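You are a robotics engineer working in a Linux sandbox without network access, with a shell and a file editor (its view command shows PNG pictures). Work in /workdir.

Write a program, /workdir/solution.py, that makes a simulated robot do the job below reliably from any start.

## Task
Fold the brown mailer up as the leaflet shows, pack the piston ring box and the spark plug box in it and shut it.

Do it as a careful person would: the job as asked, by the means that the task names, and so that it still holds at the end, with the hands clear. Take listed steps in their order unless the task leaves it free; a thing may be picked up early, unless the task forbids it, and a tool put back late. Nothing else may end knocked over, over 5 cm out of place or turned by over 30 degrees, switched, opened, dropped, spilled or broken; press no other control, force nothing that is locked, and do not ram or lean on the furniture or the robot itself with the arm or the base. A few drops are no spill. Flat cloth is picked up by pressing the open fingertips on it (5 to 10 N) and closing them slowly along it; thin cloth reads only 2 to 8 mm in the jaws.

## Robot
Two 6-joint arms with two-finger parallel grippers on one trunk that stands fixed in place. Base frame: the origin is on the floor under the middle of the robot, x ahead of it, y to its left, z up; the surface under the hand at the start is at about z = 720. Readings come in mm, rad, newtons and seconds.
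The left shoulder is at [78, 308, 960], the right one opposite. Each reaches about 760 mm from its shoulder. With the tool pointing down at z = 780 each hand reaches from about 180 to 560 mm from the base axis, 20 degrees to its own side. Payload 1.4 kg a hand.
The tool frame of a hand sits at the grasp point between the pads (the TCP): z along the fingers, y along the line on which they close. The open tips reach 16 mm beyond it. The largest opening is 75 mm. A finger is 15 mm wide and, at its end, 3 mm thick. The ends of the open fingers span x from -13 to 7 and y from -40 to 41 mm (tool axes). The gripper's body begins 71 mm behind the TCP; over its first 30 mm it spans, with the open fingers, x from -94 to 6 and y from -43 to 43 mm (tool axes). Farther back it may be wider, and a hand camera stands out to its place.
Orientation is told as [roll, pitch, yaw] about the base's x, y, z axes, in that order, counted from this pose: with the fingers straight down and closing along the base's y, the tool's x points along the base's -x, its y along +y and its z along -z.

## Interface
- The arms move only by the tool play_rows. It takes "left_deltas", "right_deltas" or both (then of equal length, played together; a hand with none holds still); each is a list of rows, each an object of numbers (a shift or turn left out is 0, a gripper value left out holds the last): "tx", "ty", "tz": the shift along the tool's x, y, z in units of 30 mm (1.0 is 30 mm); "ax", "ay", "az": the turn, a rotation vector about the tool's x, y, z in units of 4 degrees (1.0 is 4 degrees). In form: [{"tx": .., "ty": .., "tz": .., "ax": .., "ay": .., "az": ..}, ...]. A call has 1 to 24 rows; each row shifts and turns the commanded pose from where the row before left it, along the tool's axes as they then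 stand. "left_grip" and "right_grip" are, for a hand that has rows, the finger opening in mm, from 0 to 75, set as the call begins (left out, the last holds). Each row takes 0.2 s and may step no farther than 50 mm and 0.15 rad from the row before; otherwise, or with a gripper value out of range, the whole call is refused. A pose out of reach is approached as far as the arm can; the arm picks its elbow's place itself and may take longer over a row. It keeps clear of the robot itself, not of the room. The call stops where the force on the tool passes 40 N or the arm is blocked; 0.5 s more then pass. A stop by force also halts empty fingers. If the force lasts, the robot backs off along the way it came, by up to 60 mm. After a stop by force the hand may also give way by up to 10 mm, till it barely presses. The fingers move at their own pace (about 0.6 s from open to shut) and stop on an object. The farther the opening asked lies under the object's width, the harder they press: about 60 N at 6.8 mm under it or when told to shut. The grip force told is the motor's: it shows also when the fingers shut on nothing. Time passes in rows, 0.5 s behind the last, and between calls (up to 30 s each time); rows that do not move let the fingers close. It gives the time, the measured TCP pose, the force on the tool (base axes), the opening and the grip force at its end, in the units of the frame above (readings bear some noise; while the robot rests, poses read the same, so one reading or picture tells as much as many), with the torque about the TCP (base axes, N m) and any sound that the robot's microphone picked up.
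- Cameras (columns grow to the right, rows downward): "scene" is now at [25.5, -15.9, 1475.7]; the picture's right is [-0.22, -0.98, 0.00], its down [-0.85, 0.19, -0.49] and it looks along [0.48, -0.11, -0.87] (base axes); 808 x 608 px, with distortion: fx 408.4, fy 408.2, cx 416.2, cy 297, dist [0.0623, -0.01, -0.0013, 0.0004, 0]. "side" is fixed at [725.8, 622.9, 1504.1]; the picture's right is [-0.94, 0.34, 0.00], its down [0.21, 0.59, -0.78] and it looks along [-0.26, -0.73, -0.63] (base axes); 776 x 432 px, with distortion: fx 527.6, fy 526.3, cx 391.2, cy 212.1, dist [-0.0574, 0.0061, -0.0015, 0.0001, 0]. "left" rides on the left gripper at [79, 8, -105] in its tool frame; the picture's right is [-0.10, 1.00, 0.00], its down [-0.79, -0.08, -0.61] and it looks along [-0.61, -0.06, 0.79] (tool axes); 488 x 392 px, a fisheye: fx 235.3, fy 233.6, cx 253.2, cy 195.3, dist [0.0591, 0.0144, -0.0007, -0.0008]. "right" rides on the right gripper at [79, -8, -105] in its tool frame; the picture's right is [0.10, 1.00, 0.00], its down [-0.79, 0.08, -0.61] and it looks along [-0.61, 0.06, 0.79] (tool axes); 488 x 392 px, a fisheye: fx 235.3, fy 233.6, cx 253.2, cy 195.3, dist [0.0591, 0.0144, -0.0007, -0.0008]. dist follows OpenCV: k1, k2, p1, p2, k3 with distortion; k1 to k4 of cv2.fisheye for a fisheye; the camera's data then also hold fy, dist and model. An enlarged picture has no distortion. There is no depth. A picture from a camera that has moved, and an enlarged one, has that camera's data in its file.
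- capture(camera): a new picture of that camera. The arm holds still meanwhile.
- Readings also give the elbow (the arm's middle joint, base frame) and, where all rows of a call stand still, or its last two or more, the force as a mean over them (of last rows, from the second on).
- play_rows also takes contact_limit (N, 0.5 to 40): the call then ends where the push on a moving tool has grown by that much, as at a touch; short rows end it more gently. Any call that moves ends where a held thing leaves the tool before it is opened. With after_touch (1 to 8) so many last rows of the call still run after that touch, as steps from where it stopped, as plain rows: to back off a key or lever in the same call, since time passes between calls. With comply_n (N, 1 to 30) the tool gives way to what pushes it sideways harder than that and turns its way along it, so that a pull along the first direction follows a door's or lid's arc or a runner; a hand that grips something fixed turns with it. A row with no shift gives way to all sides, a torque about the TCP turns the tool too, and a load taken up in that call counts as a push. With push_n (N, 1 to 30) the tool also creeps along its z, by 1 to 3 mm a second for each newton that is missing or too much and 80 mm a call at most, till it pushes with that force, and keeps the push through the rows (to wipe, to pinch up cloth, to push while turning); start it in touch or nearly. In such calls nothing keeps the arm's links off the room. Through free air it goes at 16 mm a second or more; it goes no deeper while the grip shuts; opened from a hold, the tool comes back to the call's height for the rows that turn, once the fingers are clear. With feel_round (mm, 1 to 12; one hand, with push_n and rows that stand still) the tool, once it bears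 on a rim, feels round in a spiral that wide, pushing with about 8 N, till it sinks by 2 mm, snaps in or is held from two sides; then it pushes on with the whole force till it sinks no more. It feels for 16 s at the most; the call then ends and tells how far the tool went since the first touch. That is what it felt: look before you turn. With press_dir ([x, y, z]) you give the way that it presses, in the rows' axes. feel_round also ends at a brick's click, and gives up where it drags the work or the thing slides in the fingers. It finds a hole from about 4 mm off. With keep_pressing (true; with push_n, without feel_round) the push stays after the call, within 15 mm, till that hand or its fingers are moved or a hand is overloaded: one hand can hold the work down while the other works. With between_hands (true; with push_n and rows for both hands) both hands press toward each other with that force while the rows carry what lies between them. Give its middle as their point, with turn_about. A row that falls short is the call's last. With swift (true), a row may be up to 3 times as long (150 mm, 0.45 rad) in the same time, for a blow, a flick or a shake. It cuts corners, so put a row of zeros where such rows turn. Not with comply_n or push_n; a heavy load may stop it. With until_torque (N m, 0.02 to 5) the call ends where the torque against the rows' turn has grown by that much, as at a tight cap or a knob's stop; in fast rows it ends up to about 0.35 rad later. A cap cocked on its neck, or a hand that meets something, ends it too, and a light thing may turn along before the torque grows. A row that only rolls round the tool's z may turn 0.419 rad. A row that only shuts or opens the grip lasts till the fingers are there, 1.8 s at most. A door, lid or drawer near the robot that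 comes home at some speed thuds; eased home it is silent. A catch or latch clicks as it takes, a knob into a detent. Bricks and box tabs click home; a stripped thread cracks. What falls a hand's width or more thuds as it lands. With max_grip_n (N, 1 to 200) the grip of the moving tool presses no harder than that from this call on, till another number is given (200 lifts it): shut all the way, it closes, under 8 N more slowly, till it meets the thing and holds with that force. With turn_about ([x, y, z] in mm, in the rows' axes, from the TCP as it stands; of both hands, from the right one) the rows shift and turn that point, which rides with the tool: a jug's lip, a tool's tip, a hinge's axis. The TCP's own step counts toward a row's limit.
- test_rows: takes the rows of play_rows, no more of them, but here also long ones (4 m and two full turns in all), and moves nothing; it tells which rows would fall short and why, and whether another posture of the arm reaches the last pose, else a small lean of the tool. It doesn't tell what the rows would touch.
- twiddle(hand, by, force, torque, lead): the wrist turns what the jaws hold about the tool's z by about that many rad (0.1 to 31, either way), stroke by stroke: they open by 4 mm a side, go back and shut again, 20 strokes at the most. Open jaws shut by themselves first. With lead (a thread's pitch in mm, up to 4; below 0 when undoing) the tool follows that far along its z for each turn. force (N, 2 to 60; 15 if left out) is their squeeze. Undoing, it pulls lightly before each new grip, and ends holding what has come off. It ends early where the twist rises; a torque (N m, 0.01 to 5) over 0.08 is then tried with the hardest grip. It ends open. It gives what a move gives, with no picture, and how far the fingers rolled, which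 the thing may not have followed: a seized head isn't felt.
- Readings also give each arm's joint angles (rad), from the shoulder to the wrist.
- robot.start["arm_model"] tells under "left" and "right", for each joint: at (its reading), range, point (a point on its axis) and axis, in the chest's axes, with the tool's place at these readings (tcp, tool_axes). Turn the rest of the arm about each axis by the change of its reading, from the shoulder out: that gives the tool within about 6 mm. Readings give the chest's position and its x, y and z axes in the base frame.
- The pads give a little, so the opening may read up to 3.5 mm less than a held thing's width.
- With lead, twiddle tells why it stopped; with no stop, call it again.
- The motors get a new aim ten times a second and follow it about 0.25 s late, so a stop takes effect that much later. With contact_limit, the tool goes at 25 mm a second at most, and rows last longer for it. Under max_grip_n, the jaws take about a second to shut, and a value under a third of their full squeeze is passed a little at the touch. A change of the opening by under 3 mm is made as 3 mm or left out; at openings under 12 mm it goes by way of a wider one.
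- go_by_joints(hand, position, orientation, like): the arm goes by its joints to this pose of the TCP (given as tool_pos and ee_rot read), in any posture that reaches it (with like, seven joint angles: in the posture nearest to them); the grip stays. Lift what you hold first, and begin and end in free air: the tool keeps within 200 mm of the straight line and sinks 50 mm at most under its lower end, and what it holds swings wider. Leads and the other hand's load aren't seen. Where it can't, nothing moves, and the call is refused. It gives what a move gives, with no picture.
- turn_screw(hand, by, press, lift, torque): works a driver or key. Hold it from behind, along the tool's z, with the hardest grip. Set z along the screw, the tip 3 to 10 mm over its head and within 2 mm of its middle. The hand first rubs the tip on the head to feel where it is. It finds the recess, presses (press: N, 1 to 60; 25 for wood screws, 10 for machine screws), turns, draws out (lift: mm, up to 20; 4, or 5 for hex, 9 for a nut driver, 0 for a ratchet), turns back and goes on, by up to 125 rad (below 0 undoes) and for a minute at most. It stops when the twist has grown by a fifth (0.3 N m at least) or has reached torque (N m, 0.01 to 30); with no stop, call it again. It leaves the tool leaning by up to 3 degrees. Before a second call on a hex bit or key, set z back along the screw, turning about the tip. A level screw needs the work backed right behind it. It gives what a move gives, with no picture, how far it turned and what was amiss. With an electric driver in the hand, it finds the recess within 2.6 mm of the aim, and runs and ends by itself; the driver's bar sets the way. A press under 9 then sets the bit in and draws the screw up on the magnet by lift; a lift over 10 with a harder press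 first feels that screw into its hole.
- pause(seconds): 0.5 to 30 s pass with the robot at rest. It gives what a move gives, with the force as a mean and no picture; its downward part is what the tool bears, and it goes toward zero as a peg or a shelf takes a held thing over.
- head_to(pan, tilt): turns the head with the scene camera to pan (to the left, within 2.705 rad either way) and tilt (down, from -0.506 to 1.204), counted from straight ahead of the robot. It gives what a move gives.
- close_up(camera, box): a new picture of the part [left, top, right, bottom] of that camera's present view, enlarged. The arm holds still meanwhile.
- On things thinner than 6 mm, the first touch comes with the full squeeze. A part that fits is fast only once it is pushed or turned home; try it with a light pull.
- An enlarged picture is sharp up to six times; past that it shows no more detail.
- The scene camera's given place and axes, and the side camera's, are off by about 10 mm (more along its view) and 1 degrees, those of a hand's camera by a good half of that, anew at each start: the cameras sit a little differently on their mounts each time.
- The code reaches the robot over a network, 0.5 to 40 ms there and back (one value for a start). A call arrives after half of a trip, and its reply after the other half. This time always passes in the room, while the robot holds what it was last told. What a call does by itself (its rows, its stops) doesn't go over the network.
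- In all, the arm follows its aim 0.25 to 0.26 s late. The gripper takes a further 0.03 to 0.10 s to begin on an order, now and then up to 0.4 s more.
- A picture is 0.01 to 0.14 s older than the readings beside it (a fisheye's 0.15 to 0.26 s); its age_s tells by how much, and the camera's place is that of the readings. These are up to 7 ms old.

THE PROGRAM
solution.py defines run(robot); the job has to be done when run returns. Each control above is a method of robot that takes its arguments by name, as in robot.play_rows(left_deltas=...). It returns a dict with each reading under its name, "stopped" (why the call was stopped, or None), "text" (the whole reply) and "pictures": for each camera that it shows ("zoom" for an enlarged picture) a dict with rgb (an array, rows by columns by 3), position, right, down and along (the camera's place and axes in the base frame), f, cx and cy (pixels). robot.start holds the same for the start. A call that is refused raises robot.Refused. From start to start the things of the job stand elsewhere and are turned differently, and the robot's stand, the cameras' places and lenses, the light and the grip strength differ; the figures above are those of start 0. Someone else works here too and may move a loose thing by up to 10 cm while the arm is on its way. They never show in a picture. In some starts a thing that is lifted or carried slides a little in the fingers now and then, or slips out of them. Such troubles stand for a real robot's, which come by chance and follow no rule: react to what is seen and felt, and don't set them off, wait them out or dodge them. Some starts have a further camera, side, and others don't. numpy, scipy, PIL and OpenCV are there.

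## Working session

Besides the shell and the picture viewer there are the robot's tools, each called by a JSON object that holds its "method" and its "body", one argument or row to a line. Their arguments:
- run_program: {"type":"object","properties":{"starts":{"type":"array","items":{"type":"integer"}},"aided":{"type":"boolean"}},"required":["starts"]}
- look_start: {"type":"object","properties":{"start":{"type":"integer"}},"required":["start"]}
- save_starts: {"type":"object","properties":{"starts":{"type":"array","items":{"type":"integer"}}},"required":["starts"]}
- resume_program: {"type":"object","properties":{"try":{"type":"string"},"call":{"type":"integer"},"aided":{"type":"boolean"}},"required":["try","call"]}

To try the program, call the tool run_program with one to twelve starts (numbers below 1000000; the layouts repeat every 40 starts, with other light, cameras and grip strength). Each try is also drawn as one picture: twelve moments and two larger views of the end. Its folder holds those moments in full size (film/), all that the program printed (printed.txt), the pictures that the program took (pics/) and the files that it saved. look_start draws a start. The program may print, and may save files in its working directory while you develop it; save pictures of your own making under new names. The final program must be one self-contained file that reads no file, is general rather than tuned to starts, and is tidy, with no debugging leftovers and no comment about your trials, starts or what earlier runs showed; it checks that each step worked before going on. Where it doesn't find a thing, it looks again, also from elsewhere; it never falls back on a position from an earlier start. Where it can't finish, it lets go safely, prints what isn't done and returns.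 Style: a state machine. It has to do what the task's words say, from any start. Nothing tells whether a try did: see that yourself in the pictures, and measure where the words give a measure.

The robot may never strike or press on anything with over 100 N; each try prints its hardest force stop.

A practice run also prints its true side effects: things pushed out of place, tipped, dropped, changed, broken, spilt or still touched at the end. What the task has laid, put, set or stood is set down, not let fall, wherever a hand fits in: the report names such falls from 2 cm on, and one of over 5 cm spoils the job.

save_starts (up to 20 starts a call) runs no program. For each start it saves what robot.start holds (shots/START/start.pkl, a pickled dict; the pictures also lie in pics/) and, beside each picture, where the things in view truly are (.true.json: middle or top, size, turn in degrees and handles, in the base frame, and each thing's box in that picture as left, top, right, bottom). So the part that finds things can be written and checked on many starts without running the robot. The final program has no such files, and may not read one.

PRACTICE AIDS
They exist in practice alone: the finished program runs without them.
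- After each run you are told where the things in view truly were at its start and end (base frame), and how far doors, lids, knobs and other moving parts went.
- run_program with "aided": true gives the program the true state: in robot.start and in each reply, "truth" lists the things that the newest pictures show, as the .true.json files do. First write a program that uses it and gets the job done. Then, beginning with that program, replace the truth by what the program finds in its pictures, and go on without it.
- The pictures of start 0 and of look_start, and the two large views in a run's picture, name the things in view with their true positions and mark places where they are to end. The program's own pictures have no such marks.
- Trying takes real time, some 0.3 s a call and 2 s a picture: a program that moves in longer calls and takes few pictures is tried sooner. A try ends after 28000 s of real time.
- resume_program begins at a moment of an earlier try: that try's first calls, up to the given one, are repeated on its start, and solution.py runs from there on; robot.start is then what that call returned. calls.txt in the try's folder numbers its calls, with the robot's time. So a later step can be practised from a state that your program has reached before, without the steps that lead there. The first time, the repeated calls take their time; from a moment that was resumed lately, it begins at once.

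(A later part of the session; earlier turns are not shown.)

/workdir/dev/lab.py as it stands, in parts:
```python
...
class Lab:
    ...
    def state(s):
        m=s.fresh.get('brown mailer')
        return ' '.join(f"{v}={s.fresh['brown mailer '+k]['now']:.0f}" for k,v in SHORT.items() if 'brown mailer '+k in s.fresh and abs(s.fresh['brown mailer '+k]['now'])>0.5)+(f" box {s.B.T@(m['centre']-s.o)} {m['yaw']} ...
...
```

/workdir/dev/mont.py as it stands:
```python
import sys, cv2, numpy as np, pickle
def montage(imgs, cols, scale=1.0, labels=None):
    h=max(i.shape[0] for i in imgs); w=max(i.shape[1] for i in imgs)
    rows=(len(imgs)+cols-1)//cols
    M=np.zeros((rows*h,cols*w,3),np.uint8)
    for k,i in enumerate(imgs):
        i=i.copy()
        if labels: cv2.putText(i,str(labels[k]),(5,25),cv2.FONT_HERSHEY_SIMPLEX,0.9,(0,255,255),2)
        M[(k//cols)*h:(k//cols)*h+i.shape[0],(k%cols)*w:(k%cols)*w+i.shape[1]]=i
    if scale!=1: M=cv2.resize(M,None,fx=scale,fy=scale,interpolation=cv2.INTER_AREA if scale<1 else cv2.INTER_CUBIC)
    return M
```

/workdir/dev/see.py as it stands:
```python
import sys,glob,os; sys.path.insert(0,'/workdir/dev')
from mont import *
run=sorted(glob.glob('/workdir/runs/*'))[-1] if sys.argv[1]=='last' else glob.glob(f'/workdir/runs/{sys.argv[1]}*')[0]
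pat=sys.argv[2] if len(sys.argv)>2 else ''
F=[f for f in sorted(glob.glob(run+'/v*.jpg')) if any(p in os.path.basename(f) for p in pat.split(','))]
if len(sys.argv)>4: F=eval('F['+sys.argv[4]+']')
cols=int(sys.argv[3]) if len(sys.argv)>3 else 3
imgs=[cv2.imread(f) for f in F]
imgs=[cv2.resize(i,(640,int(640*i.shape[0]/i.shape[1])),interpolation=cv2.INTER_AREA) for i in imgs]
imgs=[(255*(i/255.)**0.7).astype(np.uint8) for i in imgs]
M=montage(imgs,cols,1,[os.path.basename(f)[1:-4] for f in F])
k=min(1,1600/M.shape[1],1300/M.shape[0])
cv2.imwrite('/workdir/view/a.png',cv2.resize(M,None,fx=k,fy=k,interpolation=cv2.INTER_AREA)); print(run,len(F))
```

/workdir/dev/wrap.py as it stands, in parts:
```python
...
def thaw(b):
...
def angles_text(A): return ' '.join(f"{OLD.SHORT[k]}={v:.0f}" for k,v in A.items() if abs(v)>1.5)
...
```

```bash
cd /workdir; for p in 2:120 2:196 6:124 12:100 14:200 20:140 6:541; do s=${p%:*}; n=${p#*:}; echo "-- $p"; awk -v n=$n '{k=substr($1,2)+0} k>n&&k<=n+5' runs/078_start$s/log.txt | grep goal | sed 's/| lead.*lack/ lack/; s/ff \[[^]]*\]//; s/F \[[^]]*\]//' | cut -c1-170 | head -4; done; sed -n 1,400p runs/078_start2/calls.txt | sed -n 118,124p | cut -c1-400
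```

```text
-- 2:120
[121] l n2 goal [-111.    43.2   28.4]  miss [-0.3 -0.3 -0. ] rot [-0.1  0.  -0.1]  g 23.4 0.1  lack [-0.1  0.  -0.1  0.3 -0.1 -0.1]
[122] l n9 goal [-164.4   25.3   78. ]  miss [-1.7  0.3  1.6] rot [ 0.2 -0.1 -0.2]  g 23.0 0.1  lack [-0.4 -0.2 -0.2  0.7 -0.3 -0.7]
[123] r n2 goal [-5.4  3.9  3.5]  miss [ 0.8 -7.1 -2.6] rot [-1.4 -0.4  0.5]  g 19.9 0.2  lack [ 0.2  0.   0.1  1.2 -0.7  0.1]
[124] r n9 goal [-5.4  3.9 78.5]  miss [-5.3  5.6  9.3] rot [1.5 1.4 0.1]  g 19.9 0.0  lack [-0.  -1.  -0.1 -1.  -0.  -0.1]
-- 2:196
[197] l n2 goal [-106.1  -45.7   33.5]  miss [-0.1  1.2 -0.3] rot [0.4 0.  0. ]  g 23.0 0.2  lack [-0.  -0.1 -0.  -0.3  0.   0. ]
[198] l n9 goal [-158.4  -21.7   81.5]  miss [-0.8 -0.4  1.3] rot [ 0.3  0.3 -0.4]  g 23.0 0.0  lack [ 0.  -0.4  0.1  0.1  0.4 -0.2]
[199] r n2 goal [-4.7 -6.9  3.8]  miss [ 0.4 -8.  -2.5] rot [-1.6 -0.4  0.6]  g 19.9 0.0  lack [ 0.3  0.  -0.   1.4 -0.9  0.1]
[200] r n9 goal [-4.7 -6.9 78.8]  miss [-6.1  3.7  8.6] rot [1.5 1.7 0.1]  g 19.9 0.1  lack [ 0.2 -1.2  0.4 -1.5 -0.1  0.1]
-- 6:124
[125] l n2 goal [-112.    42.6   28.3]  miss [-0.2  0.   0. ] rot [-0.  -0.   0.1]  g 22.0 0.2  lack [-0.  -0.   0.  -0.1 -0.   0.1]
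[126] l n9 goal [-164.2   25.7   79.4]  miss [1.7 3.3 2.7] rot [ 0.7  0.1 -0.2]  g 22.0 0.1  lack [ 0.3 -0.2 -0.4 -0.2  0.1  0.1]
[127] r n2 goal [-3.9  6.3  5.2]  miss [ 0.5 -5.6 -3. ] rot [-1.2 -0.4  0.5]  g 20.0 0.0  lack [ 0.2  0.2 -0.1  1.  -0.6  0. ]
[128] r n9 goal [-3.9  6.3 80.2]  miss [-4.5  4.7  9.6] rot [ 1.5  1.8 -0.1]  g 20.0 0.1  lack [-0.1 -1.3  0.6 -1.6 -0.1  0.1]
-- 12:100
[101] l n2 goal [-104.7   76.    15.4]  miss [-0.1 -0.3  0. ] rot [-0.1  0.  -0. ]  g 23.3 0.4  lack [-0.   0.  -0.   0.1 -0.  -0. ]
[102] l n9 goal [-167.7   76.5   56.1]  miss [-0.6 -0.2 -2.2] rot [ 0.1 -0.1  0.2]  g 23.3 0.1  lack [-0.1  0.   0.6 -0.8 -0.1  0.1]
[103] r n2 goal [-5.2  4.8  4.3]  miss [ 1.2 -5.2 -2.8] rot [-1.1 -0.3  0.2]  g 19.9 0.1  lack [ 0.1  0.2  0.   0.9 -0.5  0.2]
[104] r n9 goal [-5.2  4.8 79.3]  miss [-6.1  4.   8.4] rot [1.7 1.8 0.2]  g 20.0 0.1  lack [ 0.1 -1.2  0.8 -2.  -0.2 -0. ]
-- 14:200
[201] l n2 goal [-104.2  -83.4   17.9]  miss [ 0.2 -0.   0. ] rot [-0. -0.  0.]  g 23.3 0.2  lack [ 0.  -0.   0.  -0.1  0.   0.1]
[202] l n9 goal [-167.2  -82.6   58.5]  miss [-0.   0.7 -0.7] rot [-0.   0.3 -0.1]  g 23.3 0.0  lack [ 0.1  0.1 -0.2  0.   0.3  0.1]
[203] r n2 goal [-4.8 -5.3  3.8]  miss [ 1.5 -5.4 -2.8] rot [-1.2 -0.1  0.4]  g 20.0 0.0  lack [ 0.   0.   0.3  0.5 -0.8  0. ]
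[204] r n9 goal [-4.8 -5.3 78.8]  miss [-5.6  4.1  9.5] rot [1.7 1.4 0. ]  g 20.0 0.1  lack [ 0.2 -1.3  0.4 -1.3  0.3  0.1]
-- 20:140
[141] r n2 goal [110.5  38.9  26.8]  miss [ 0.  -0.3 -0.1] rot [-0.   0.  -0.1]  g 23.3 0.3  lack [-0.  -0.   0.1 -0.1  0.   0.1]
[142] r n9 goal [161.1  14.2  76.4]  miss [0.2 2.  2. ] rot [0.7 0.1 0.2]  g 23.3 0.0  lack [-0.1 -0.2 -0.1 -0.2 -0.3 -0.3]
[143] l n2 goal [6.3 4.7 4.1]  miss [-1.1 -5.1 -2.9] rot [-1.2  0.4 -0.4]  g 19.9 0.1  lack [ 0.1  0.2 -0.1  1.  -0.7  0. ]
[144] l n9 goal [ 6.3  4.7 79.1]  miss [ 7.   6.  13.6] rot [ 2.1 -1.7 -0. ]  g 19.9 0.0  lack [ 0.2 -1.4  0.1 -1.3  0.5 -0. ]
-- 6:541
[542] l n2 goal [-217.5  -21.2  149.4]  miss [-0.  -0.   0.1] rot [ 0.   0.  -0.1]  g 43.5 0.0  lack [ 0.  -0.  -0.   0.   0.  -0.1]
[543] l n9 goal [-217.5  -21.2  224.4]  miss [-0.1  2.  -0.1] rot [ 0.2 -0.1  0.1]  g 43.5 0.0  lack [-0.1  0.2 -0.3 -0.1 -0.   0. ]
[544] r n2 goal [ -3.1  15.5 130.4]  miss [-0.1 -0.1  0. ] rot [-0.  0.  0.]  g 51.9 0.0  lack [ 0. -0.  0. -0.  0.  0.]
[545] r n9 goal [ -3.1  15.5 205.4]  miss [-1.6  3.   2.4] rot [ 0.9  0.4 -0.1]  g 51.9 0.1  lack [ 0.  -0.2 -0.1 -0.6  0.4  0. ]
118 190.7 s play_rows
119 196.2 s pause
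120 198.4 s play_rows
121 199.5 s play_rows
122 201.8 s play_rows
123 202.9 s play_rows
124 205.2 s play_rows
```

```bash
cd /workdir; sed -n 115,380p src/p3_sight.py
```

```text
# ------------------------------------------------------------------ seeing the mailer

def blank_edges():
    """Points along the cuts and folds: their panel, their place and outward normal, and the panel beyond a fold."""
    found = []
    loops = [(index, panel.outline, 1) for index, panel in enumerate(PANELS.values())] + [(0, slot, -1) for slot in SLOTS]
    for index, outline, facing in loops:
        ends = np.roll(outline, -1, 0)
        winding = facing * np.sign((outline * ends[:, ::-1] * (1, -1)).sum())
        for start, end in zip(outline, ends):
            count = max(1, int(np.linalg.norm(end - start) / 4.5))
            normal = winding * unit(end - start)[::-1] * (1, -1)
            for point in start + (end - start) * (np.arange(count)[:, None] + 0.5) / count:
                beyond = panel_at(point + normal)
                if beyond < 0 and not ("inner" in NAMES[index] and abs(point[1]) < 12):
                    found += [(index, *point, face * CARD / 2, *normal, 0, -1) for face in (1, -1)]
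                elif beyond >= 0 and PANELS[NAMES[beyond]].parent == NAMES[index]:
                    found.append((index, *point, 0, *normal, 0, beyond))
    found = np.array(found)
    return found[:, 0].astype(int), found[:, 1:4], found[:, 4:7], found[:, 7].astype(int)


EDGE_PANELS, EDGE_POINTS, EDGE_NORMALS, EDGE_BEYOND = blank_edges()


def lineage(name):
    return [name, *lineage(PANELS[name].parent)] if name else []


CARRIES = np.array([[hinge in lineage(name) for hinge in NAMES[1:]] for name in NAMES])

# The unknowns: the head camera's error, the mailer's place and hinges, and the arms' lasting and passing errors.
HEAD, PLACE, HINGES = slice(0, 6), slice(6, 9), slice(9, 25)
ZEROS = {"left": slice(25, 31), "right": slice(31, 37)}
SLACK = {"left": slice(37, 43), "right": slice(43, 49)}
SLACK_SPREAD = vec(0.25, 0.3, 0.35, 0.45, 0.45, 0.55)


def hinge_index(name):
    return HINGES.start + NAMES.index(name) - 1


def mailer_of(state):
    x, y, yaw = state[PLACE]
    return Mailer(vec(x, y, BENCH), yaw, dict(zip(NAMES[1:], state[HINGES])))


def arm_error(state, name):
    return np.radians(state[ZEROS[name]] + state[SLACK[name]])


class Shape:
    """The mailer's panels in the base frame."""

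    def __init__(self, mailer):
        frames = panel_frames(mailer.angles).values()
        self.axes = mailer.axes @ np.array([axes for axes, _ in frames])
        self.origins = mailer.to_base(np.array([shift for _, shift in frames]))

    def hits(self, eye, points):
        """For each panel and point, how far beyond the point the ray from the eye meets the panel."""
        start = np.einsum("ki,kij->kj", eye - self.origins, self.axes)[:, None]
        rays = unit(points - eye) @ self.axes
        lengths = -start[..., 2] / (rays[..., 2] + 1e-9)
        met = panel_at(start[..., :2] + lengths[..., None] * rays[..., :2]) == np.arange(len(NAMES))[:, None]
        return np.where(met & (lengths > 0), lengths - np.linalg.norm(points - eye, axis=1), np.inf)


def screened(eye, points, balls):
    """Which points are hidden by a ball."""
    rays, centres = unit(points - eye), balls[:, :3] - eye
    along = np.clip(rays @ centres.T, 0, np.linalg.norm(points - eye, axis=1)[:, None])
    return ((centres ** 2).sum(1) - 2 * along * (rays @ centres.T) + along ** 2 < balls[:, 3] ** 2).any(1)


@dataclass
class Edges:
    """Points where a picture should show an edge of the card."""
    panels: np.ndarray
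    points: np.ndarray
    pixels: np.ndarray
    normals: np.ndarray
    gains: np.ndarray
    free: np.ndarray        # no card lies behind the edge
    dark: np.ndarray        # beyond the edge comes a gap or the dark flutes of a cut
    weights: np.ndarray


class View:
    """One picture, from the head (without `arm`) or from a hand, and what the robot hides in it."""

    def __init__(self, camera, cast, balls, arm=None):
        self.given, self.balls, self.arm = camera, balls, arm
        self.joints = arm and arm.joints() - arm.offset
        self.colours = smooth(camera.picture) / cast
        self.tones = np.dstack([np.maximum(self.colours[..., 0] - self.colours[..., 2], 0), self.colours[..., 0]])

    def camera(self, state):
        if not self.arm:
            return self.given.adjusted(state[HEAD])
        return self.given.carried(*links(self.arm.name, self.joints + arm_error(state, self.arm.name))[:2])

    def edges(self, state, among=slice(None)):
        camera, shape = self.camera(state), Shape(mailer_of(state))
        panels, flat, beyond = EDGE_PANELS[among], EDGE_POINTS[among], EDGE_BEYOND[among]
        axes = shape.axes[panels]
        points = np.einsum("nij,nj->ni", axes, flat) + shape.origins[panels]
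        normals, onward = (np.einsum("nij,nj->ni", shape.axes[owners], EDGE_NORMALS[among]) for owners in (panels, beyond))
        faces, tangents = axes[..., 2] * np.sign(flat[:, 2:]), np.cross(normals, axes[..., 2])
        to_eye = unit(camera.position - points)
        sideways = unit(np.cross(tangents, to_eye))

        def dot(first, second):
            return (first * second).sum(1)

        fold, face_seen, cut_seen = beyond >= 0, dot(faces, to_eye) > 0, dot(normals, to_eye) > 0
        outward = sideways * np.sign(dot(sideways, np.where((face_seen | fold)[:, None], normals, -faces)))[:, None]
        points = points + outward * fold[:, None] * CARD / 2
        band = abs(dot(faces, outward)) * CARD * cut_seen
        keep = np.flatnonzero(np.where(fold, dot(onward, outward) < -0.05, face_seen | cut_seen) & camera.sees(points)
                              & (abs(dot(tangents, to_eye)) < 0.97))
        own = np.arange(len(NAMES))[:, None]
        own = (own == panels[keep]) | (own == beyond[keep])
        inner = shape.hits(camera.position, (points - 2.5 * outward)[keep])
        outer = shape.hits(camera.position, (points + 2.0 * outward)[keep])
        near, far = (np.isinf(shape.hits(camera.position, (points + (by + band)[:, None] * outward)[keep]).min(0)) for by in (1, 6))
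        pixels, normals, gains = camera.across(points[keep], tangents[keep], outward[keep])
        scale = np.linalg.norm(gains, axis=1)
        free, dark = near & far, near | ((band[keep] * scale > 1.2) & (abs(EDGE_NORMALS[among][keep, 1]) > 0.6))
        good = (np.isfinite(inner.min(0)) & (np.where(own, np.inf, np.minimum(inner, outer)).min(0) > -2)
                & (dark | (face_seen | fold)[keep]) & ~screened(camera.position, points[keep], self.balls))
        weights = np.clip(scale * np.sqrt(1 - dot(tangents, to_eye)[keep] ** 2), 0, 1) * (0.3 + 0.4 * dark + 0.3 * free)
        pixels = pixels + 0.6 * normals * free[:, None]
        return Edges(*(values[good] for values in (panels[keep], points[keep], pixels, normals, gains, free, dark, weights)))

    def strengths(self, edges, reach):
        """How much the picture looks like each edge at offsets along its normal; about 1 where it does."""
        offsets = np.arange(-np.ceil(reach) - 3, np.ceil(reach) + 3.1, 0.5)
        along = edges.normals[:, ::-1] * (1.5, -1.5)
        both = sum(profiles(self.tones, edges.pixels + by * along, edges.normals, offsets) for by in (-1, 0, 1)) / 3
        free = edges.free[:, None]
        tone = np.where(free, both[..., 0], both[..., 1])
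        level, drops = np.maximum(tone[:, :-12], tone[:, 2:-10]) + 8, tone[:, 4:-8] - tone[:, 8:-4]
        drops = np.where(edges.dark[:, None], np.maximum(drops, 0), abs(drops))
        bare = np.clip(1.8 - 3 * tone[:, 12:] / level, 0, 1)
        on_card = np.clip(8 * both[:, :-12, 0] / (both[:, :-12, 1] + 10) - 0.7, 0, 1)
        return drops / level * np.where(free, 2.2 * bare, 3.5) * on_card, drops, offsets[6:-6]

    def agreement(self, edges, reach=1):
        return np.minimum(self.strengths(edges, reach)[0].max(1), 1)

    def score(self, state, among=slice(None), reach=1):
        edges = self.edges(state, among)
        return edges.weights @ (self.agreement(edges, reach) - 0.4)

    def jacobian(self, state, edges):
        """How far each unknown moves each edge along its normal in the picture."""
        def turning(axes, pivots):
            return np.radians(np.einsum("nki,ki->nk", np.cross(edges.points[:, None] - pivots, edges.gains[:, None]), axes))

        mailer, jacobian = mailer_of(state), np.zeros((len(edges.points), len(state)))
        shape, hinges = Shape(mailer), list(PANELS.values())[1:]
        axes, pivots = (np.einsum("kij,kj->ki", shape.axes[1:], [getattr(hinge, key) for hinge in hinges]) for key in ("axis", "pivot"))
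        jacobian[:, HINGES] = turning(axes, pivots + shape.origins[1:]) * CARRIES[edges.panels]
        jacobian[:, PLACE] = np.c_[edges.gains[:, :2], turning(Z[None], mailer.centre[None])]
        if self.arm:
            name = self.arm.name
            pivots, axes = links(name, self.joints + arm_error(state, name))[2:]
            jacobian[:, ZEROS[name]] = jacobian[:, SLACK[name]] = -turning(axes, pivots)
        else:
            jacobian[:, HEAD] = -np.c_[edges.gains, turning(np.eye(3), np.tile(self.camera(state).position, (3, 1)))]
        return jacobian


class Belief:
    """A Kalman filter over the unknowns, corrected by the mailer's edges in pictures."""

    def __init__(self):
        self.state = np.zeros(49)
        zeros = vec(1.2, 1.2, 1.5, 2.5, 2.5, 2.5)
        spreads = np.r_[np.full(3, 7), np.full(3, 0.7), np.full(3, 10), np.full(16, 0.5), zeros, zeros, SLACK_SPREAD, SLACK_SPREAD]
        self.covariance = np.diag(spreads ** 2)

    def spread(self, index):
        return np.sqrt(self.covariance.diagonal()[index])

    def expect(self, index, value, spread):
        """Forgets what was known of some unknowns."""
        self.state[index] = value
        self.covariance[index] = self.covariance[:, index] = 0
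        self.loosen(index, spread)

    def loosen(self, index, spread):
        index = np.arange(len(self.state))[index]
        self.covariance[index, index] += np.square(spread)

    def refine(self, view, state, doubts):
        """Draws the model's edges to the picture's, searching as far as the shares `doubts` of the prior allow."""
        prior = np.linalg.inv(self.covariance)
        for doubt in doubts:
            edges = view.edges(state)
            jacobian = view.jacobian(state, edges)
            spreads = np.clip(doubt * np.sqrt(((jacobian @ self.covariance) * jacobian).sum(1)), 1.5, 20)
            misses, strengths = best_offsets(*view.strengths(edges, 2 * spreads.max(initial=1)), spreads)
            weights = edges.weights * np.clip(2 * strengths - 0.5, 0, 1) * (abs(misses) < 2.5 * spreads) / 6
            change, information = robust_step(jacobian, misses, weights, spreads / 2, prior, self.state - state)
            state = state + change
        return state, information

    def scan(self, view, state):
        """Tries each doubtful hinge through its range, from the floor outward."""
        state = state.copy()
        for column, name in enumerate(NAMES[1:]):
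            index, among = hinge_index(name), CARRIES[EDGE_PANELS, column] | (EDGE_BEYOND == column + 1)
            spread = self.spread(index)
            if spread < 3:
                continue
            lever = np.hypot(*np.ptp(EDGE_POINTS[among, :2] * abs(np.cross(PANELS[name].axis, Z))[:2], axis=0))
            angles = self.state[index] + steps(-3 * spread, 3 * spread, 150 / lever)
            merits = []
            for state[index] in angles:
                merits.append(view.score(state, among, 2) / 2 - 0.5 * ((state[index] - self.state[index]) / spread) ** 2)
            state[index] = angles[np.argmax(merits)]
        return state

    def fit(self, view, state=None):
        """The best explanation of a picture, its information matrix, and the share of the edges that agree."""
        def merit(found):
            away = found[0] - self.state
            return view.score(found[0]) / 2 - 0.5 * away @ np.linalg.solve(self.covariance, away)

        best = self.refine(view, self.state if state is None else state, (1.5, 1, 0.6, 0.3, 0.1, 0, 0))
        for _ in range(2):
            scanned = self.scan(view, best[0])
            if abs(scanned - best[0]).max() < 3:
                break
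            best = max(best, self.refine(view, scanned, (0.2, 0.1, 0, 0)), key=merit)
        edges = view.edges(best[0])
        return *best, edges.weights @ (view.agreement(edges) > 0.5) / (edges.weights.sum() + 10)

    def accept(self, state, information):
        self.state, self.covariance = state, np.linalg.inv(information)

    def search(self, view):
        """Looks for the mailer, folded as believed, all over the bench; the best places first."""
        camera, cell = view.camera(self.state), 4
        grid = bench_grid(cell)
        red, green, blue = np.moveaxis(sample(view.colours, camera.project(grid)), -1, 0)
        brown = (red - blue) / (red + green + blue + 25)
        known = camera.sees(grid) & ~screened(camera.position, grid.reshape(-1, 3), view.balls).reshape(brown.shape)
        card = (np.clip((brown - 0.075) * 30, -1, 1) * known).astype(np.float32)
        patch = np.stack(np.meshgrid(*[np.arange(-300, 301, cell)] * 2, 0), -1)[:, :, 0]
        believed, found = mailer_of(self.state), []
        for yaw in range(-180, 180, 5):
            shape = Shape(replace(believed, yaw=yaw))
            inner = np.isfinite(shape.hits(camera.position, (patch + believed.centre).reshape(-1, 3)).min(0))
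            inner = inner.reshape(patch.shape[:2]).astype(np.float32)
            matches = cv2.filter2D(card, -1, 2 * inner - cv2.dilate(inner, np.ones((11, 11))), borderType=cv2.BORDER_CONSTANT)
            found.append((matches.max(), *grid.reshape(-1, 3)[matches.argmax(), :2], yaw))
        return [vec(*place[1:]) for place in sorted(found, reverse=True)[:3]]


# ------------------------------------------------------------------ seeing the boxes and the bench
```

```bash
cd /workdir; t(){ grep -v "TEXT\|pin \|STOP" runs/078_start$1/trace.txt | sed 's/ [0-9:]* t=.*//' | cut -c1-150 | awk -v a=$2 -v b=$3 '{match($0,/\[[0-9]+\]/); k=substr($0,RSTART+1,RLENGTH-2)+0; if($0~/^Setback/)k=p; p=k} k>=a&&k<=b'; }; echo "- 9"; t 9 125 175; echo "- 12"; t 12 100 125; echo "- 0"; t 0 76 120;  echo "- 0"; t 0 160 210
```

```text
- 9
== [125] recover
[134] LOOK 0.62 box 399,-32,0 -91 t0 | 
[134] LOOK 0.96 box 399,-32,0 -91 t0 | 
== [136] park
== [136] drag
[149] LOOK 0.94 box 404,-25,1 -90 t0 | 
[150] LOOK 0.96 box 404,-25,1 -90 t0 | 
== [150] back_wall
[170] LOOK 0.96 box 404,-25,0 -90 t0 | B=12 lbe=21
Setback in back_wall: the back wall has not come up
== [170] recover
- 12
== [100] recover
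[109] LOOK 0.97 box 414,-6,1 -93 t0 | lbe=14
Setback in recover: the piston ring box is not to be seen
== [112] recover
[117] LOOK 0.97 box 414,-6,1 -93 t0 | lbe=14
== [119] park
== [119] drag
- 0
== [84] recover
[93] LOOK 0.02 box 346,-106,1 -126 t0 | 
[93] LOOK 0.05 box 346,-106,1 -126 t0 | 
[94] LOOK 0.94 box 346,-106,1 -126 t0 | 
== [96] park
== [96] drag
[109] LOOK 0.94 box 388,-43,1 -101 t0 | 
[110] LOOK 0.97 box 388,-43,1 -101 t0 | 
- 0
== [164] recover
[173] LOOK 0.35 box 393,-28,0 -88 t0 | 
[173] LOOK 0.94 box 393,-28,0 -88 t0 | 
== [175] park
== [175] drag
[188] LOOK 0.93 box 398,-24,1 -88 t0 | 
[189] LOOK 0.95 box 398,-24,1 -88 t0 | rbe=0[5]
== [189] back_wall
[209] LOOK 0.95 box 398,-24,0 -88 t0 | B=10[8] lbe=21
Setback in back_wall: the back wall has not come up
```

```bash
cd /workdir; l(){ awk -v a=$2 -v b=$3 '{k=substr($1,2)+0} k>=a&&k<=b' runs/078_start$1/log.txt | sed 's/| lead.*//; s/rot \[[^]]*\]//' | cut -c1-150; }; l 9 116 125; echo; l 9 158 169; echo; l 0 200 208; grep "LOOK" runs/078_start9/trace.txt | sed -n 4,9p
```

```text
[116] sight l 0.84 corr [0.1 0.8 1.3]
[117] l n2 goal [-136.    79.     4.5] ff [0. 0. 0.] miss [-0.1 -0.1 -3.7]  F [-1.1  0.7  0.5] g 30.0 0.1 
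[118] l n1 goal [-136.    79.     4.5] ff [0. 0. 0.] miss [-0.4  0.4  0.9]  F [-0.1 -2.8  0.6] g 30.0 0.0 
[119] l n1 goal [-136.    79.     4.5] ff [0. 0. 0.] miss [-0.7 -1.8  0.7]  F [-0.6 -0.1 -0.5] g 30.0 0.0 
[120] l n1 goal [-136.    79.     4.5] ff [0. 0. 0.] miss [ 0.5 -1.1 -4.3]  F [ 0.   2.8 -1.6] g 30.0 0.1 
[121] l n5 goal [-104.2   79.    15.6] ff [0. 0. 0.] miss [1.3 4.1 1.8]  F [ 0.2 -0.3  0.2] g 30.0 0.2 
[122] l n2 goal [-104.2   79.    15.6] ff [0. 0. 0.] miss [1.9 2.8 0.2]  F [-1.  -0.8 -1.1] g 4.1 0.1 
[123] l n16 goal [-104.2   36.3   29.9] ff [0. 0. 0.] miss [-1.9 -6.6 -5.7]  F [ 2.3  5.1 -7.6] g 8.1 43.0 
[125] l n8 goal [-104.2   60.1   31.7] ff [0. 0. 0.] miss [ 4.6 12.5  0.7]  F [-0.2 -0.2  0.2] g 3.7 3.5 

[158] sight l 0.82 corr [0.9 0.4 2.1]
[159] l n2 goal [-136.    79.     4.5] ff [0. 0. 0.] miss [ 2.8 -2.  -4. ]  F [-2.7 -1.   3. ] g 30.0 0.0 
[160] l n1 goal [-136.    79.     4.5] ff [0. 0. 0.] miss [ 2.5 -3.9 -1.2]  F [-2.3 -2.4  3.2] g 30.0 0.0 
[161] l n1 goal [-136.    79.     4.5] ff [0. 0. 0.] miss [ 2.5 -1.4  0.6]  F [-2.9  0.8  2.7] g 30.0 0.1 
[162] l n1 goal [-136.    79.     4.5] ff [0. 0. 0.] miss [0.9 0.7 0.2]  F [-3.2  1.5  0.5] g 30.0 0.1 
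[163] l n6 goal [-104.2   79.    15.6] ff [0. 0. 0.] miss [  3.7  -3.7 -11.2]  F [-3.1 -1.6  3.5] g 30.3 0.4 
[164] l n2 goal [-104.2   79.    15.6] ff [0. 0. 0.] miss [  2.6  -4.  -18.5]  F [-3.8 -1.6  4.1] g 4.4 0.6 
[165] l n16 goal [-104.2   36.3   29.9] ff [0. 0. 0.] miss [2.  1.5 0.8]  F [ 0.2  2.3 -1.1] g 4.4 0.1 
[167] l n8 goal [-104.2   60.1   31.7] ff [0. 0. 0.] miss [2.3 0.1 0.6]  F [-0.5 -1.7  0.7] g 4.4 0.0 
[168] l n2 goal [-104.2   60.1   31.7] ff [0. 0. 0.] miss [2.  0.7 0.1]  F [ 0.1 -2.2  1.1] g 20.4 0.0 
[169] l n4 goal [-139.3   55.1   59.4] ff [0. 0. 0.] miss [2.5 0.7 2.4]  F [ 0.4  2.  -0.6] g 20.4 0.0 

[200] l n1 goal [-136.    79.     4.5] ff [0. 0. 0.] miss [ 3.6 -6.8 -2. ]  F [-5.6  2.1  5.4] g 30.0 0.5 
[201] l n1 goal [-136.    79.     4.5] ff [0. 0. 0.] miss [ 3.  -8.1 -2.5]  F [-6.2  4.5  5.4] g 30.1 0.5 
[202] l n5 goal [-104.2   79.    15.6] ff [0. 0. 0.] miss [  3.4 -14.6 -14.6]  F [-2.6  0.9  2.9] g 30.1 0.0 
[203] l n2 goal [-104.2   79.    15.6] ff [0. 0. 0.] miss [  4.6 -16.1 -18.1]  F [-2.8  0.5  3.7] g 4.3 1.2 
[204] l n16 goal [-104.2   36.3   29.9] ff [0. 0. 0.] miss [ 0.8  1.5 -0.8]  F [-0.6  0.4  0.2] g 4.2 0.0 
[206] l n8 goal [-104.2   60.1   31.7] ff [0. 0. 0.] miss [1.2 2.  0.1]  F [ 1.3 -2.   1.2] g 4.2 0.0 
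[207] l n2 goal [-104.2   60.1   31.7] ff [0. 0. 0.] miss [ 1.   2.2 -0.2]  F [ 0.2 -0.7  0.5] g 20.2 0.1 
[208] l n4 goal [-139.3   55.1   59.4] ff [0. 0. 0.] miss [0.9 1.2 1.8]  F [-0.2  2.3 -0.8] g 20.2 0.1 
[73] LOOK 0.97 box 405,-47,1 -89 t0 | 
[89] LOOK 0.94 box 407,-31,1 -89 t0 | 
[90] LOOK 0.97 box 407,-31,1 -89 t0 | 
[105] LOOK 0.95 box 407,-31,0 -89 t0 | lbe=5
[114] LOOK 0.95 box 407,-31,0 -89 t0 | lbe=24
[134] LOOK 0.62 box 399,-32,0 -91 t0 | 
```

```bash
cd /workdir; ls runs/078_start9/ | grep "^v1[1-7]" | tr '\n' ' '; python3 dev/see.py 078_start9 v116,v134,v158,v170 2
```

```text
v114_back_wall_scene.jpg v116_back_wall_left.jpg v134_recover_scene.jpg v138_drag_left.jpg v140_drag_right.jpg v149_drag_scene.jpg v150_drag_scene.jpg v153_back_wall_right.jpg v158_back_wall_left.jpg v170_back_wall_scene.jpg v179_recover_scene.jpg /workdir/runs/078_start9 4
```

View /workdir/view/a.png

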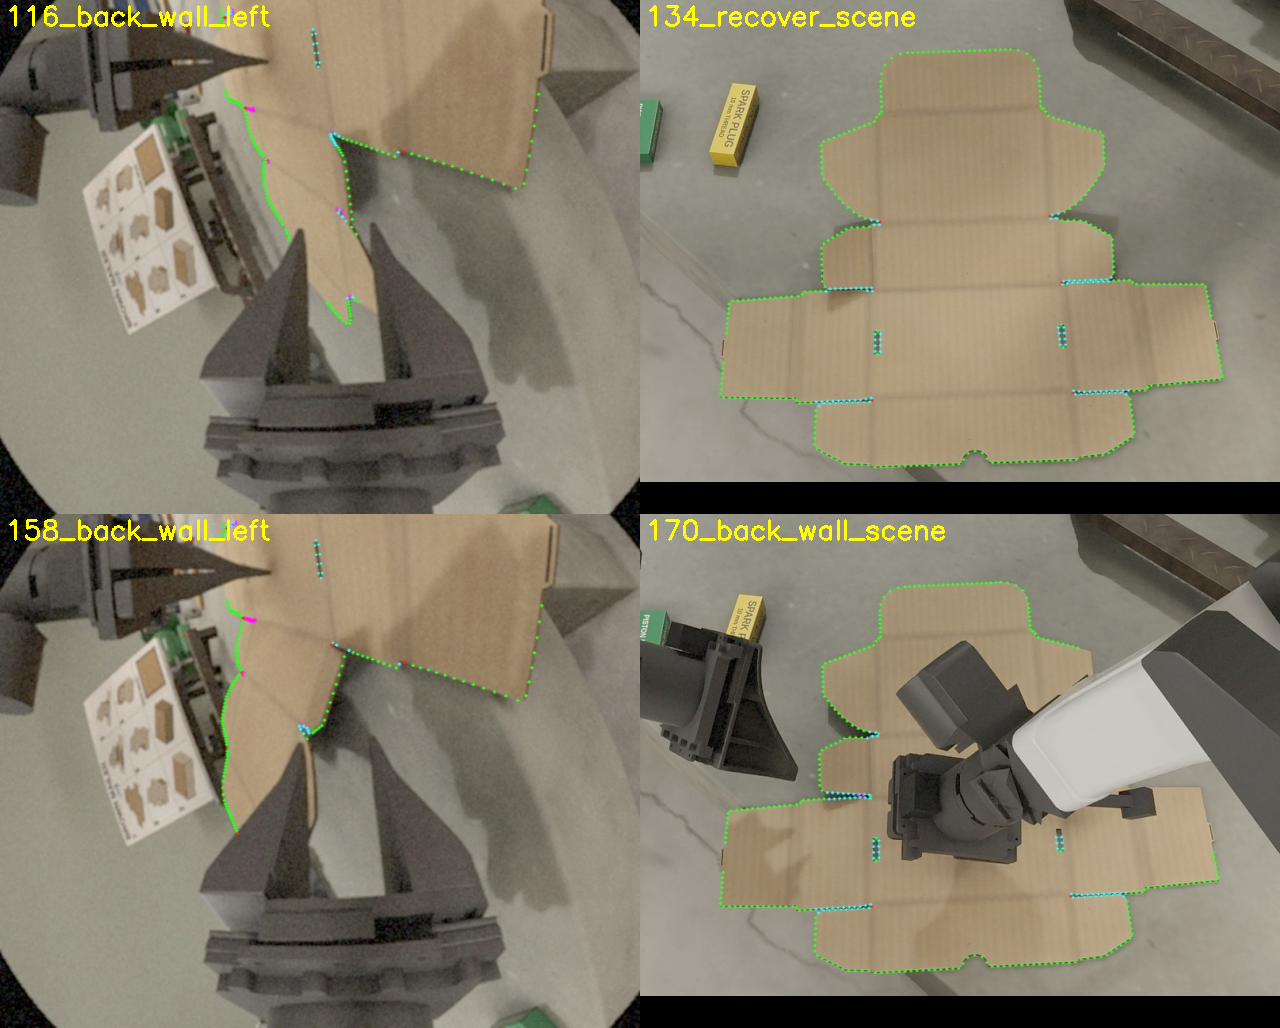

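```bash
cd /workdir/dev; cat ld.py | head -30; python3 - <<'E'
from ld import *
import pickle
for run,ns in(('078_start0',(164,175,189)),('078_start9',(125,136,150,170,181)),('078_start2',(120,131,133)),('078_start12',(100,119))):
    H=pickle.load(open(f'/workdir/runs/{run}/state.pkl','rb'))
    for n in H:
        if ns[0]<=n<=ns[-1]:
            j=thaw(H[n]); print(run,n,j.state,j.mailer.centre[:2].round(),angles_text(j.mailer.angles))
E
```

```text
import sys,glob; sys.path.insert(0,'/workdir/dev')
OPTS={}
exec(''.join(open(f).read() for f in sorted(glob.glob('/workdir/src/p*.py')))); exec(open('/workdir/dev/wrap.py').read().replace('def run(','def run_('))
def rundir(r): return sorted(glob.glob('/workdir/runs/*'))[-1] if r=='last' else glob.glob(f'/workdir/runs/{r}*')[0]
def data(r):
    with open(rundir(r)+'/data.pkl','rb') as f:
        while True:
            try: d=pickle.load(f)
            except EOFError: return
            d['pic']['rgb']=cv2.imdecode(d['pic']['rgb'],1); d['job']=thaw(d['job']); yield d
078_start0 164 recover [404. -34.] lbe=22 li=3
078_start0 175 drag [394. -36.] F=2 B=34 lid=10 tf=4 lbe=20 lt=-2 li=3 lw=3 rbe=3 ri=2 rw=5
078_start0 189 back_wall [399. -33.] B=29 lid=7 tf=3 lbe=19 li=2 lw=4 rbe=5 rt=-2 ri=3 rw=7
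078_start9 125 recover [405. -29.] lbe=22 rbe=-2
078_start9 136 drag [398. -30.] B=27 lbe=22 li=2 ri=2
078_start9 150 back_wall [402. -23.] B=28 lid=-3 lbe=22 li=2 lw=-2 ri=3
078_start9 170 recover [402. -23.] B=12 lbe=19 li=2 rt=-2 ri=3
078_start9 181 drag [376. -43.] B=11 lbe=19 li=2 lw=-2 rt=-2 ri=3
078_start2 120 recover [397.  -1.] lbe=16
078_start2 131 drag [393.  -0.] B=34 lid=8 lbe=16 lw=3 rw=4
078_start12 100 recover [415.  -3.] lbe=11
078_start12 112 recover [413.  -2.] lbe=12 li=2 ri=2
078_start12 119 drag [413.  -2.] lbe=13 li=2
```

```bash
cd /workdir; grep -H "^Setback" runs/077_start*/trace.txt | cut -c6-130; l(){ awk -v a=$3 -v b=$4 '{k=substr($1,2)+0} k>=a&&k<=b' runs/$1_start$2/log.txt | sed 's/| lead.*//; s/rot \[[^]]*\]//' | cut -c1-150; }; grep -H "STOP.*40 N" runs/077_start*/trace.txt | cut -c1-90; grep -h " n16 goal \[ *-*104" runs/077_start*/log.txt | sed 's/| lead.*//; s/ff \[[^]]*\]//' | cut -c1-150; echo; grep -h " n16 goal \[ *-*104" runs/078_start*/log.txt | sed 's/| lead.*//; s/ff \[[^]]*\]//' | cut -c1-150
```

```text
077_start0/trace.txt:Setback in park: the boxes are still in the way
077_start0/trace.txt:Setback in park: the boxes are still in the way
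077_start12/trace.txt:Setback in back_wall: stopped in row 6 (left hand): the held thing left the tool; the commanded pose is
077_start12/trace.txt:Setback in front_wall: stopped in row 7 (right hand): the force on the tool passed its limit at 40 N (t
077_start12/trace.txt:Setback in front_wall: stopped in row 2 (left hand): the held thing left the tool; the commanded pose i
077_start14/trace.txt:Setback in left_ears: the mailer has wandered off
077_start14/trace.txt:Setback in tuck_flap: the mailer has moved
077_start14/trace.txt:Setback in tuck_flap: the mailer has moved
077_start2/trace.txt:Setback in pack: the piston ring box is not where it was
077_start2/trace.txt:Setback in pack: the piston ring box is not where it was
077_start20/trace.txt:Setback in back_wall: stopped in row 3 (right hand): the held thing left the tool; the commanded pose i
077_start20/trace.txt:Setback in front_wall: stopped in row 2 (left hand): the held thing left the tool; the commanded pose i
077_start20/trace.txt:Setback in front_wall: stopped in row 2 (left hand): the held thing left the tool; the commanded pose i
077_start3/trace.txt:Setback in park: the piston ring box is not in the fingers
077_start3/trace.txt:Setback in park: a row fell short
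077_start6/trace.txt:Setback in right_side: the mailer is not to be seen
077_start6/trace.txt:Setback in right_side: the mailer is not to be seen
077_start9/trace.txt:Setback in back_wall: stopped in row 2 (left hand): the held thing left the tool; the commanded pose is 
077_start9/trace.txt:Setback in back_wall: stopped in row 2 (left hand): the held thing left the tool; the commanded pose is 
runs/077_start12/trace.txt:   [198] STOP stopped in row 7 (right hand): the force on the t
[120] l n16 goal [-104.2   36.3   29.9]  miss [-0.1 -5.8 -1.7] rot [ 1.4  3.1 -3.1] F [-1.2  5.1 -5. ] g 2.4 59.5 
[198] l n16 goal [-104.2  -36.3   29.9]  miss [ 0.2 37.7 -0.1] rot [-50.   23.   14.9] F [-0.5  0.6  0.9] g 2.2 53.0 
[114] l n16 goal [-104.2   36.3   29.9]  miss [3.8 1.7 5.3] rot [ 1.6 -0.3 -1.9] F [ 1.1  4.2 -5.1] g 3.7 12.2 
[186] l n16 goal [-104.2  -36.3   29.9]  miss [ 0.5  2.5 -4. ] rot [-0.7  1.   1.1] F [-1.4 -4.7  3.4] g 4.4 15.2 
[121] l n16 goal [-104.2   36.3   29.9]  miss [4.1 1.4 6.5] rot [ 1.8  0.  -2.2] F [-0.2  4.7 -5.7] g 4.3 16.3 
[184] l n16 goal [-104.2  -36.3   29.9]  miss [ 1.3  3.7 -3.2] rot [-1.6  1.3  1.9] F [-1.3 -4.1  2.1] g 4.3 20.8 
[127] r n16 goal [104.2  36.3  29.9]  miss [ -0.7 -39.9  12.5] rot [ 61.9 -25.4  22.9] F [-0.9 -0.1 -0.4] g 2.1 51.0 
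[149] r n16 goal [104.2  36.3  29.9]  miss [-5.7  2.2  4.7] rot [1.5 0.3 1.9] F [ 0.9  2.6 -3.5] g 3.6 11.4 
[117] l n16 goal [-104.2   36.3   29.9]  miss [ 5.1 -1.   2.6] rot [ 1.3  0.4 -2.4] F [-0.5  2.5 -2.3] g 3.5 12.7 
[177] l n16 goal [-104.2  -36.3   29.9]  miss [ 0.1  4.4 -4.1] rot [-1.2  0.9  2.1] F [-1.1 -2.5  3.5] g 5.5 26.6 

[162] l n16 goal [-104.2   36.3   29.9]  miss [5.4 4.2 7. ] rot [ 3.   0.2 -2.1] F [-0.8  3.7 -2.9] g 4.4 10.7 
[204] l n16 goal [-104.2   36.3   29.9]  miss [ 0.8  1.5 -0.8] rot [ 0.2  0.1 -0.2] F [-0.6  0.4  0.2] g 4.2 0.0 
[148] l n16 goal [-104.2   36.3   29.9]  miss [5.8 0.5 3.8] rot [ 1.7  0.4 -1.8] F [-0.8  2.7 -3. ] g 4.9 11.9 
[123] l n16 goal [-104.2   36.3   29.9]  miss [ 4.4 -1.1  6.1] rot [ 1.1 -0.6 -1.5] F [-1.2  2.1 -2.7] g 3.7 4.4 
[225] l n16 goal [-104.2  -36.3   29.9]  miss [1.1 0.2 0.4] rot [-2.4 -0.4  2.3] F [-0.7 -2.8  0.7] g 5.2 7.1 
[268] l n16 goal [-104.2  -36.3   29.9]  miss [ 1.1  6.9 -5.6] rot [ 2.2 -0.4  0.7] F [-1.6 -3.4  3.3] g 3.7 0.1 
[118] l n16 goal [-104.2   36.3   29.9]  miss [3.7 1.6 4.1] rot [ 1.9  0.4 -2.3] F [-0.1  3.7 -4.5] g 5.5 16.7 
[194] l n16 goal [-104.2  -36.3   29.9]  miss [ 1.4  3.3 -1.6] rot [-1.5  0.3  2.3] F [-2.9 -4.2  3.9] g 3.9 53.3 
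[221] l n16 goal [-104.2  -36.3   29.9]  miss [ 0.5  6.5 -6.7] rot [ 1.7 -0.2  0.7] F [-0.4 -3.7  3.2] g 3.9 0.1 
[138] r n16 goal [104.2  36.3  29.9]  miss [-6.4  2.6  6.7] rot [1.2 0.7 1.6] F [ 0.6  1.1 -1.4] g 3.6 4.2 
[118] l n16 goal [-104.2   36.3   29.9]  miss [ 4.5 -3.7  3.9] rot [ 0.1 -0.7 -1.5] F [-0.3  3.3 -3.7] g 3.2 4.7 
[170] l n16 goal [-104.2  -36.3   29.9]  miss [-1.6  4.5 -2.8] rot [-1.6  0.3  2.9] F [ 2.1 -2.9  3.8] g 5.1 14.2 
[198] l n16 goal [-104.2  -36.3   29.9]  miss [ 1.2  7.1 -4.2] rot [ 1.6 -0.6  0.8] F [-1.  -3.6  3.3] g 4.1 0.0 
[159] r n16 goal [104.2  36.3  29.9]  miss [-2.7 -2.5  2.8] rot [ 0.5 -0.1  1.3] F [-0.3  5.1 -4.9] g 4.7 11.0 
[122] l n16 goal [-104.2   36.3   29.9]  miss [3.5 0.3 2.4] rot [ 1.6  0.8 -2.6] F [-0.9  4.3 -3.1] g 5.8 16.3 
[191] l n16 goal [-104.2  -36.3   29.9]  miss [ 1.2  4.  -2.8] rot [-2.2  1.   2.6] F [-1.7 -2.6  2.2] g 6.7 22.2 
[220] l n16 goal [-104.2  -36.3   29.9]  miss [ 1.7  6.7 -3.8] rot [ 1.8 -0.5  0.6] F [-0.8 -3.1  1.5] g 3.8 0.1 
[123] l n16 goal [-104.2   36.3   29.9]  miss [-1.9 -6.6 -5.7] rot [ 2.3  3.8 -4.2] F [ 2.3  5.1 -7.6] g 8.1 43.0 
[165] l n16 goal [-104.2   36.3   29.9]  miss [2.  1.5 0.8] rot [ 0.5 -0.2 -0.2] F [ 0.2  2.3 -1.1] g 4.4 0.1 
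[210] l n16 goal [-104.2   36.3   29.9]  miss [-0.1 -3.6 -0.5] rot [-0.2  0.7 -1.1] F [ 2.7  4.7 -0.8] g 4.8 9.4 
```

```bash
cd /workdir; cat > dev/tr.sh <<'E'
#!/bin/bash
# tr.sh RUN A B : trace lines between calls A and B
grep -v "pin [lr] \|STOP" /workdir/runs/$1/trace.txt | sed 's/ [0-9:]* t=.*//' | cut -c1-${4:-170} | awk -v a=$2 -v b=$3 '{match($0,/\[[0-9]+\]/); k=substr($0,RSTART+1,RLENGTH-2)+0; if($0~/^Setback|^Not|^The/)k=p; p=k} k>=a&&k<=b'
E
cat > dev/lg.sh <<'E'
#!/bin/bash
awk -v a=$2 -v b=$3 '{k=substr($1,2)+0} k>=a&&k<=b' /workdir/runs/$1/log.txt | sed 's/| lead.*//; s/ff \[0. 0. 0.\] //; s/  */ /g' | cut -c1-170
E
chmod +x dev/*.sh; dev/tr.sh 078_start29 268 350 260; dev/lg.sh 078_start29 292 301
```

```text
   [274] hold l goal [-48.3 -59.8  28.7] miss [-2.2 -0.6 -0.6] F [-0.2 -0.  11.8] gap 2.4 33.0
[276] LOOK 0.90 box 413,9,1 -97 t0 | F=87 B=67 lfe=88 lbe=91 rfe=90 rbe=89
   [280] pushed r goal [ 52.   64.1 173.1] miss [-0.  -1.1  1.4] F [-1.7  2.9 -1.2] gap 0.0 36.1
[281] peek pushed box 412,9,1 -97 t0 | F=87 B=90 lfe=88 lbe=91 rfe=90
[283] LOOK 0.87 box 412,9,1 -97 t0 | F=87 B=87 lfe=88 lbe=91 rfe=90
[291] LOOK 0.85 box 412,10,1 -96 t0 | F=88[86] B=86 lfe=88 lbe=90 rfe=90 rbe=89 ro=13 rt=8 ri=7
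   [293] raised r goal [ 81.4 -24.  123.4] miss [1.2 1.7 0.3] F [ 2.6 -1.1  0.6] gap 0.0 36.8
   [297] TEXT right hand out of reach, approached as far as the arm can: row 5 (row 5: the arm would meet the other arm; short by 3.0 mm and 0.0 rad)
Setback in right_side: a row fell short
== [297] recover
   [301] TEXT left hand out of reach, approached as far as the arm can: row 7 (row 7: the arm would meet the other arm; short by 6.0 mm and 0.0 rad)
Setback in recover: a row fell short
== [301] recover
[310] LOOK 0.12 box 392,22,0 -97 t0 | lfe=76[88] ri=7
[310] LOOK 0.72 box 392,22,0 -97 t0 | lfe=76 ri=7
== [312] park
== [312] drag
== [312] right_side
   [318] hold l goal [-48.5 -56.8  28.7] miss [-1.8 -1.3 -1.1] F [ 1.7 -1.  15.8] gap 2.4 32.9
[320] LOOK 0.61 box 391,21,0 -97 t0 | F=88 B=83 lfe=76 lbe=90 rfe=89 rt=53[8] ri=7
[320] LOOK 0.60 box 391,21,0 -97 t0 | F=88 B=83 lfe=76 lbe=90 rfe=89 rt=53[8] ri=7
[321] LOOK 0.59 box 391,21,1 -97 t0 | F=88[86] B=83 lfe=76 lbe=90 rfe=89 rt=53[8] ri=7
   [325] pushed r goal [ 52.   66.4 172.9] miss [-0.1 -0.2  1.4] F [-0.2  2.  -1.5] gap 0.0 41.4
[326] peek pushed box 391,21,1 -97 t0 | F=88 B=89 lfe=76 lbe=90 ri=7
[328] LOOK 0.78 box 391,21,1 -97 t0 | F=88[86] B=87 lfe=76 lbe=90 ri=7[20]
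[330] sight r 0.47 corr [-0.2 -2.9 -1.4]
[331] LOOK 0.81 box 391,21,1 -97 t0 | F=88[86] B=87 lfe=76 lbe=90 ro=51 rt=53[34] ri=7[13]
[337] LOOK 0.63 box 391,23,1 -96 t0 | F=88[87] B=86 lfe=76 lbe=90 rfe=89 rbe=89 ro=51[13] rt=53[7] ri=7
   [339] raised r goal [ 81.4 -24.  123.4] miss [ 5.5 -0.2 -2.6] F [-0.6  0.5  0.9] gap 0.0 42.5
   [344] TEXT right hand out of reach, approached as far as the arm can: row 4 (row 4: the arm would meet the other arm; short by 4.0 mm and 0.0 rad)
Setback in right_side: a row fell short
Not done: right side, left side, pack, tuck flap, first wing, second wing, shut
   [348] TEXT left hand out of reach, approached as far as the arm can: row 8 (row 8: the arm would meet the other arm; short by 8.0 mm and 0.0 rad)
The hands are not clear: a row fell short
[292] r n24 goal [ 81.4 -24. 123.4] ff [-1.2 0. -0. ] miss [-5.2 1.4 0.1] rot [ 0.5 -2.2 -1. ] F [ 3.4 -1.6 1.2] g 0.0 37.0 
[293] r n1 goal [ 81.4 -24. 123.4] ff [-1.2 0. -0. ] miss [1.2 1.7 0.3] rot [ 0. -0.7 -0.5] F [ 2.6 -1.1 0.6] g 0.0 36.8 
[295] r n15 goal [ 40.3 -18. 63.5] ff [ 0. 0. -2.8] miss [-0.6 -0.4 2.5] rot [-0.3 0.1 -0.1] F [ 0.7 -0.4 1. ] g 51.6 0.0 
[296] r n1 goal [ 40.3 -18. 63.5] ff [ 0. 0. -2.8] miss [-1.1 -0.1 -0. ] rot [0.2 0.3 0.3] F [-2.1 2.8 0.3] g 51.6 0.1 
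[297] r n6 goal [ 63. -18. 34.] ff [ 0. 0. -3.] miss [-3.4 0.9 -5.7] rot [0.1 0.2 0.1] F [1.1 0.2 2.8] g 51.6 0.0 
[298] r n2 goal [ 67. -21.4 36.6] miss [-0.5 1.1 1.6] rot [0.2 0.1 0.3] F [1.2 0.5 2.5] g 71.8 0.6 
[299] r n9 goal [ 67. -21.4 111.6] miss [-6.2 5.4 12.9] rot [1.7 1.9 0.2] F [-0.3 0.1 -1. ] g 71.8 0.0 
[300] l n2 goal [-48. -57.4 25.6] miss [16. 20. 20.9] rot [ 4.1 -3.9 -0.2] F [0.7 0.8 2.5] g 22.4 0.1 
[301] l n9 goal [-48. -57.4 100.6] miss [20.1 28.7 50.3] rot [ 6.5 -5.9 -0.5] F [ 0.6 0.8 -1.5] g 22.4 0.2 
```

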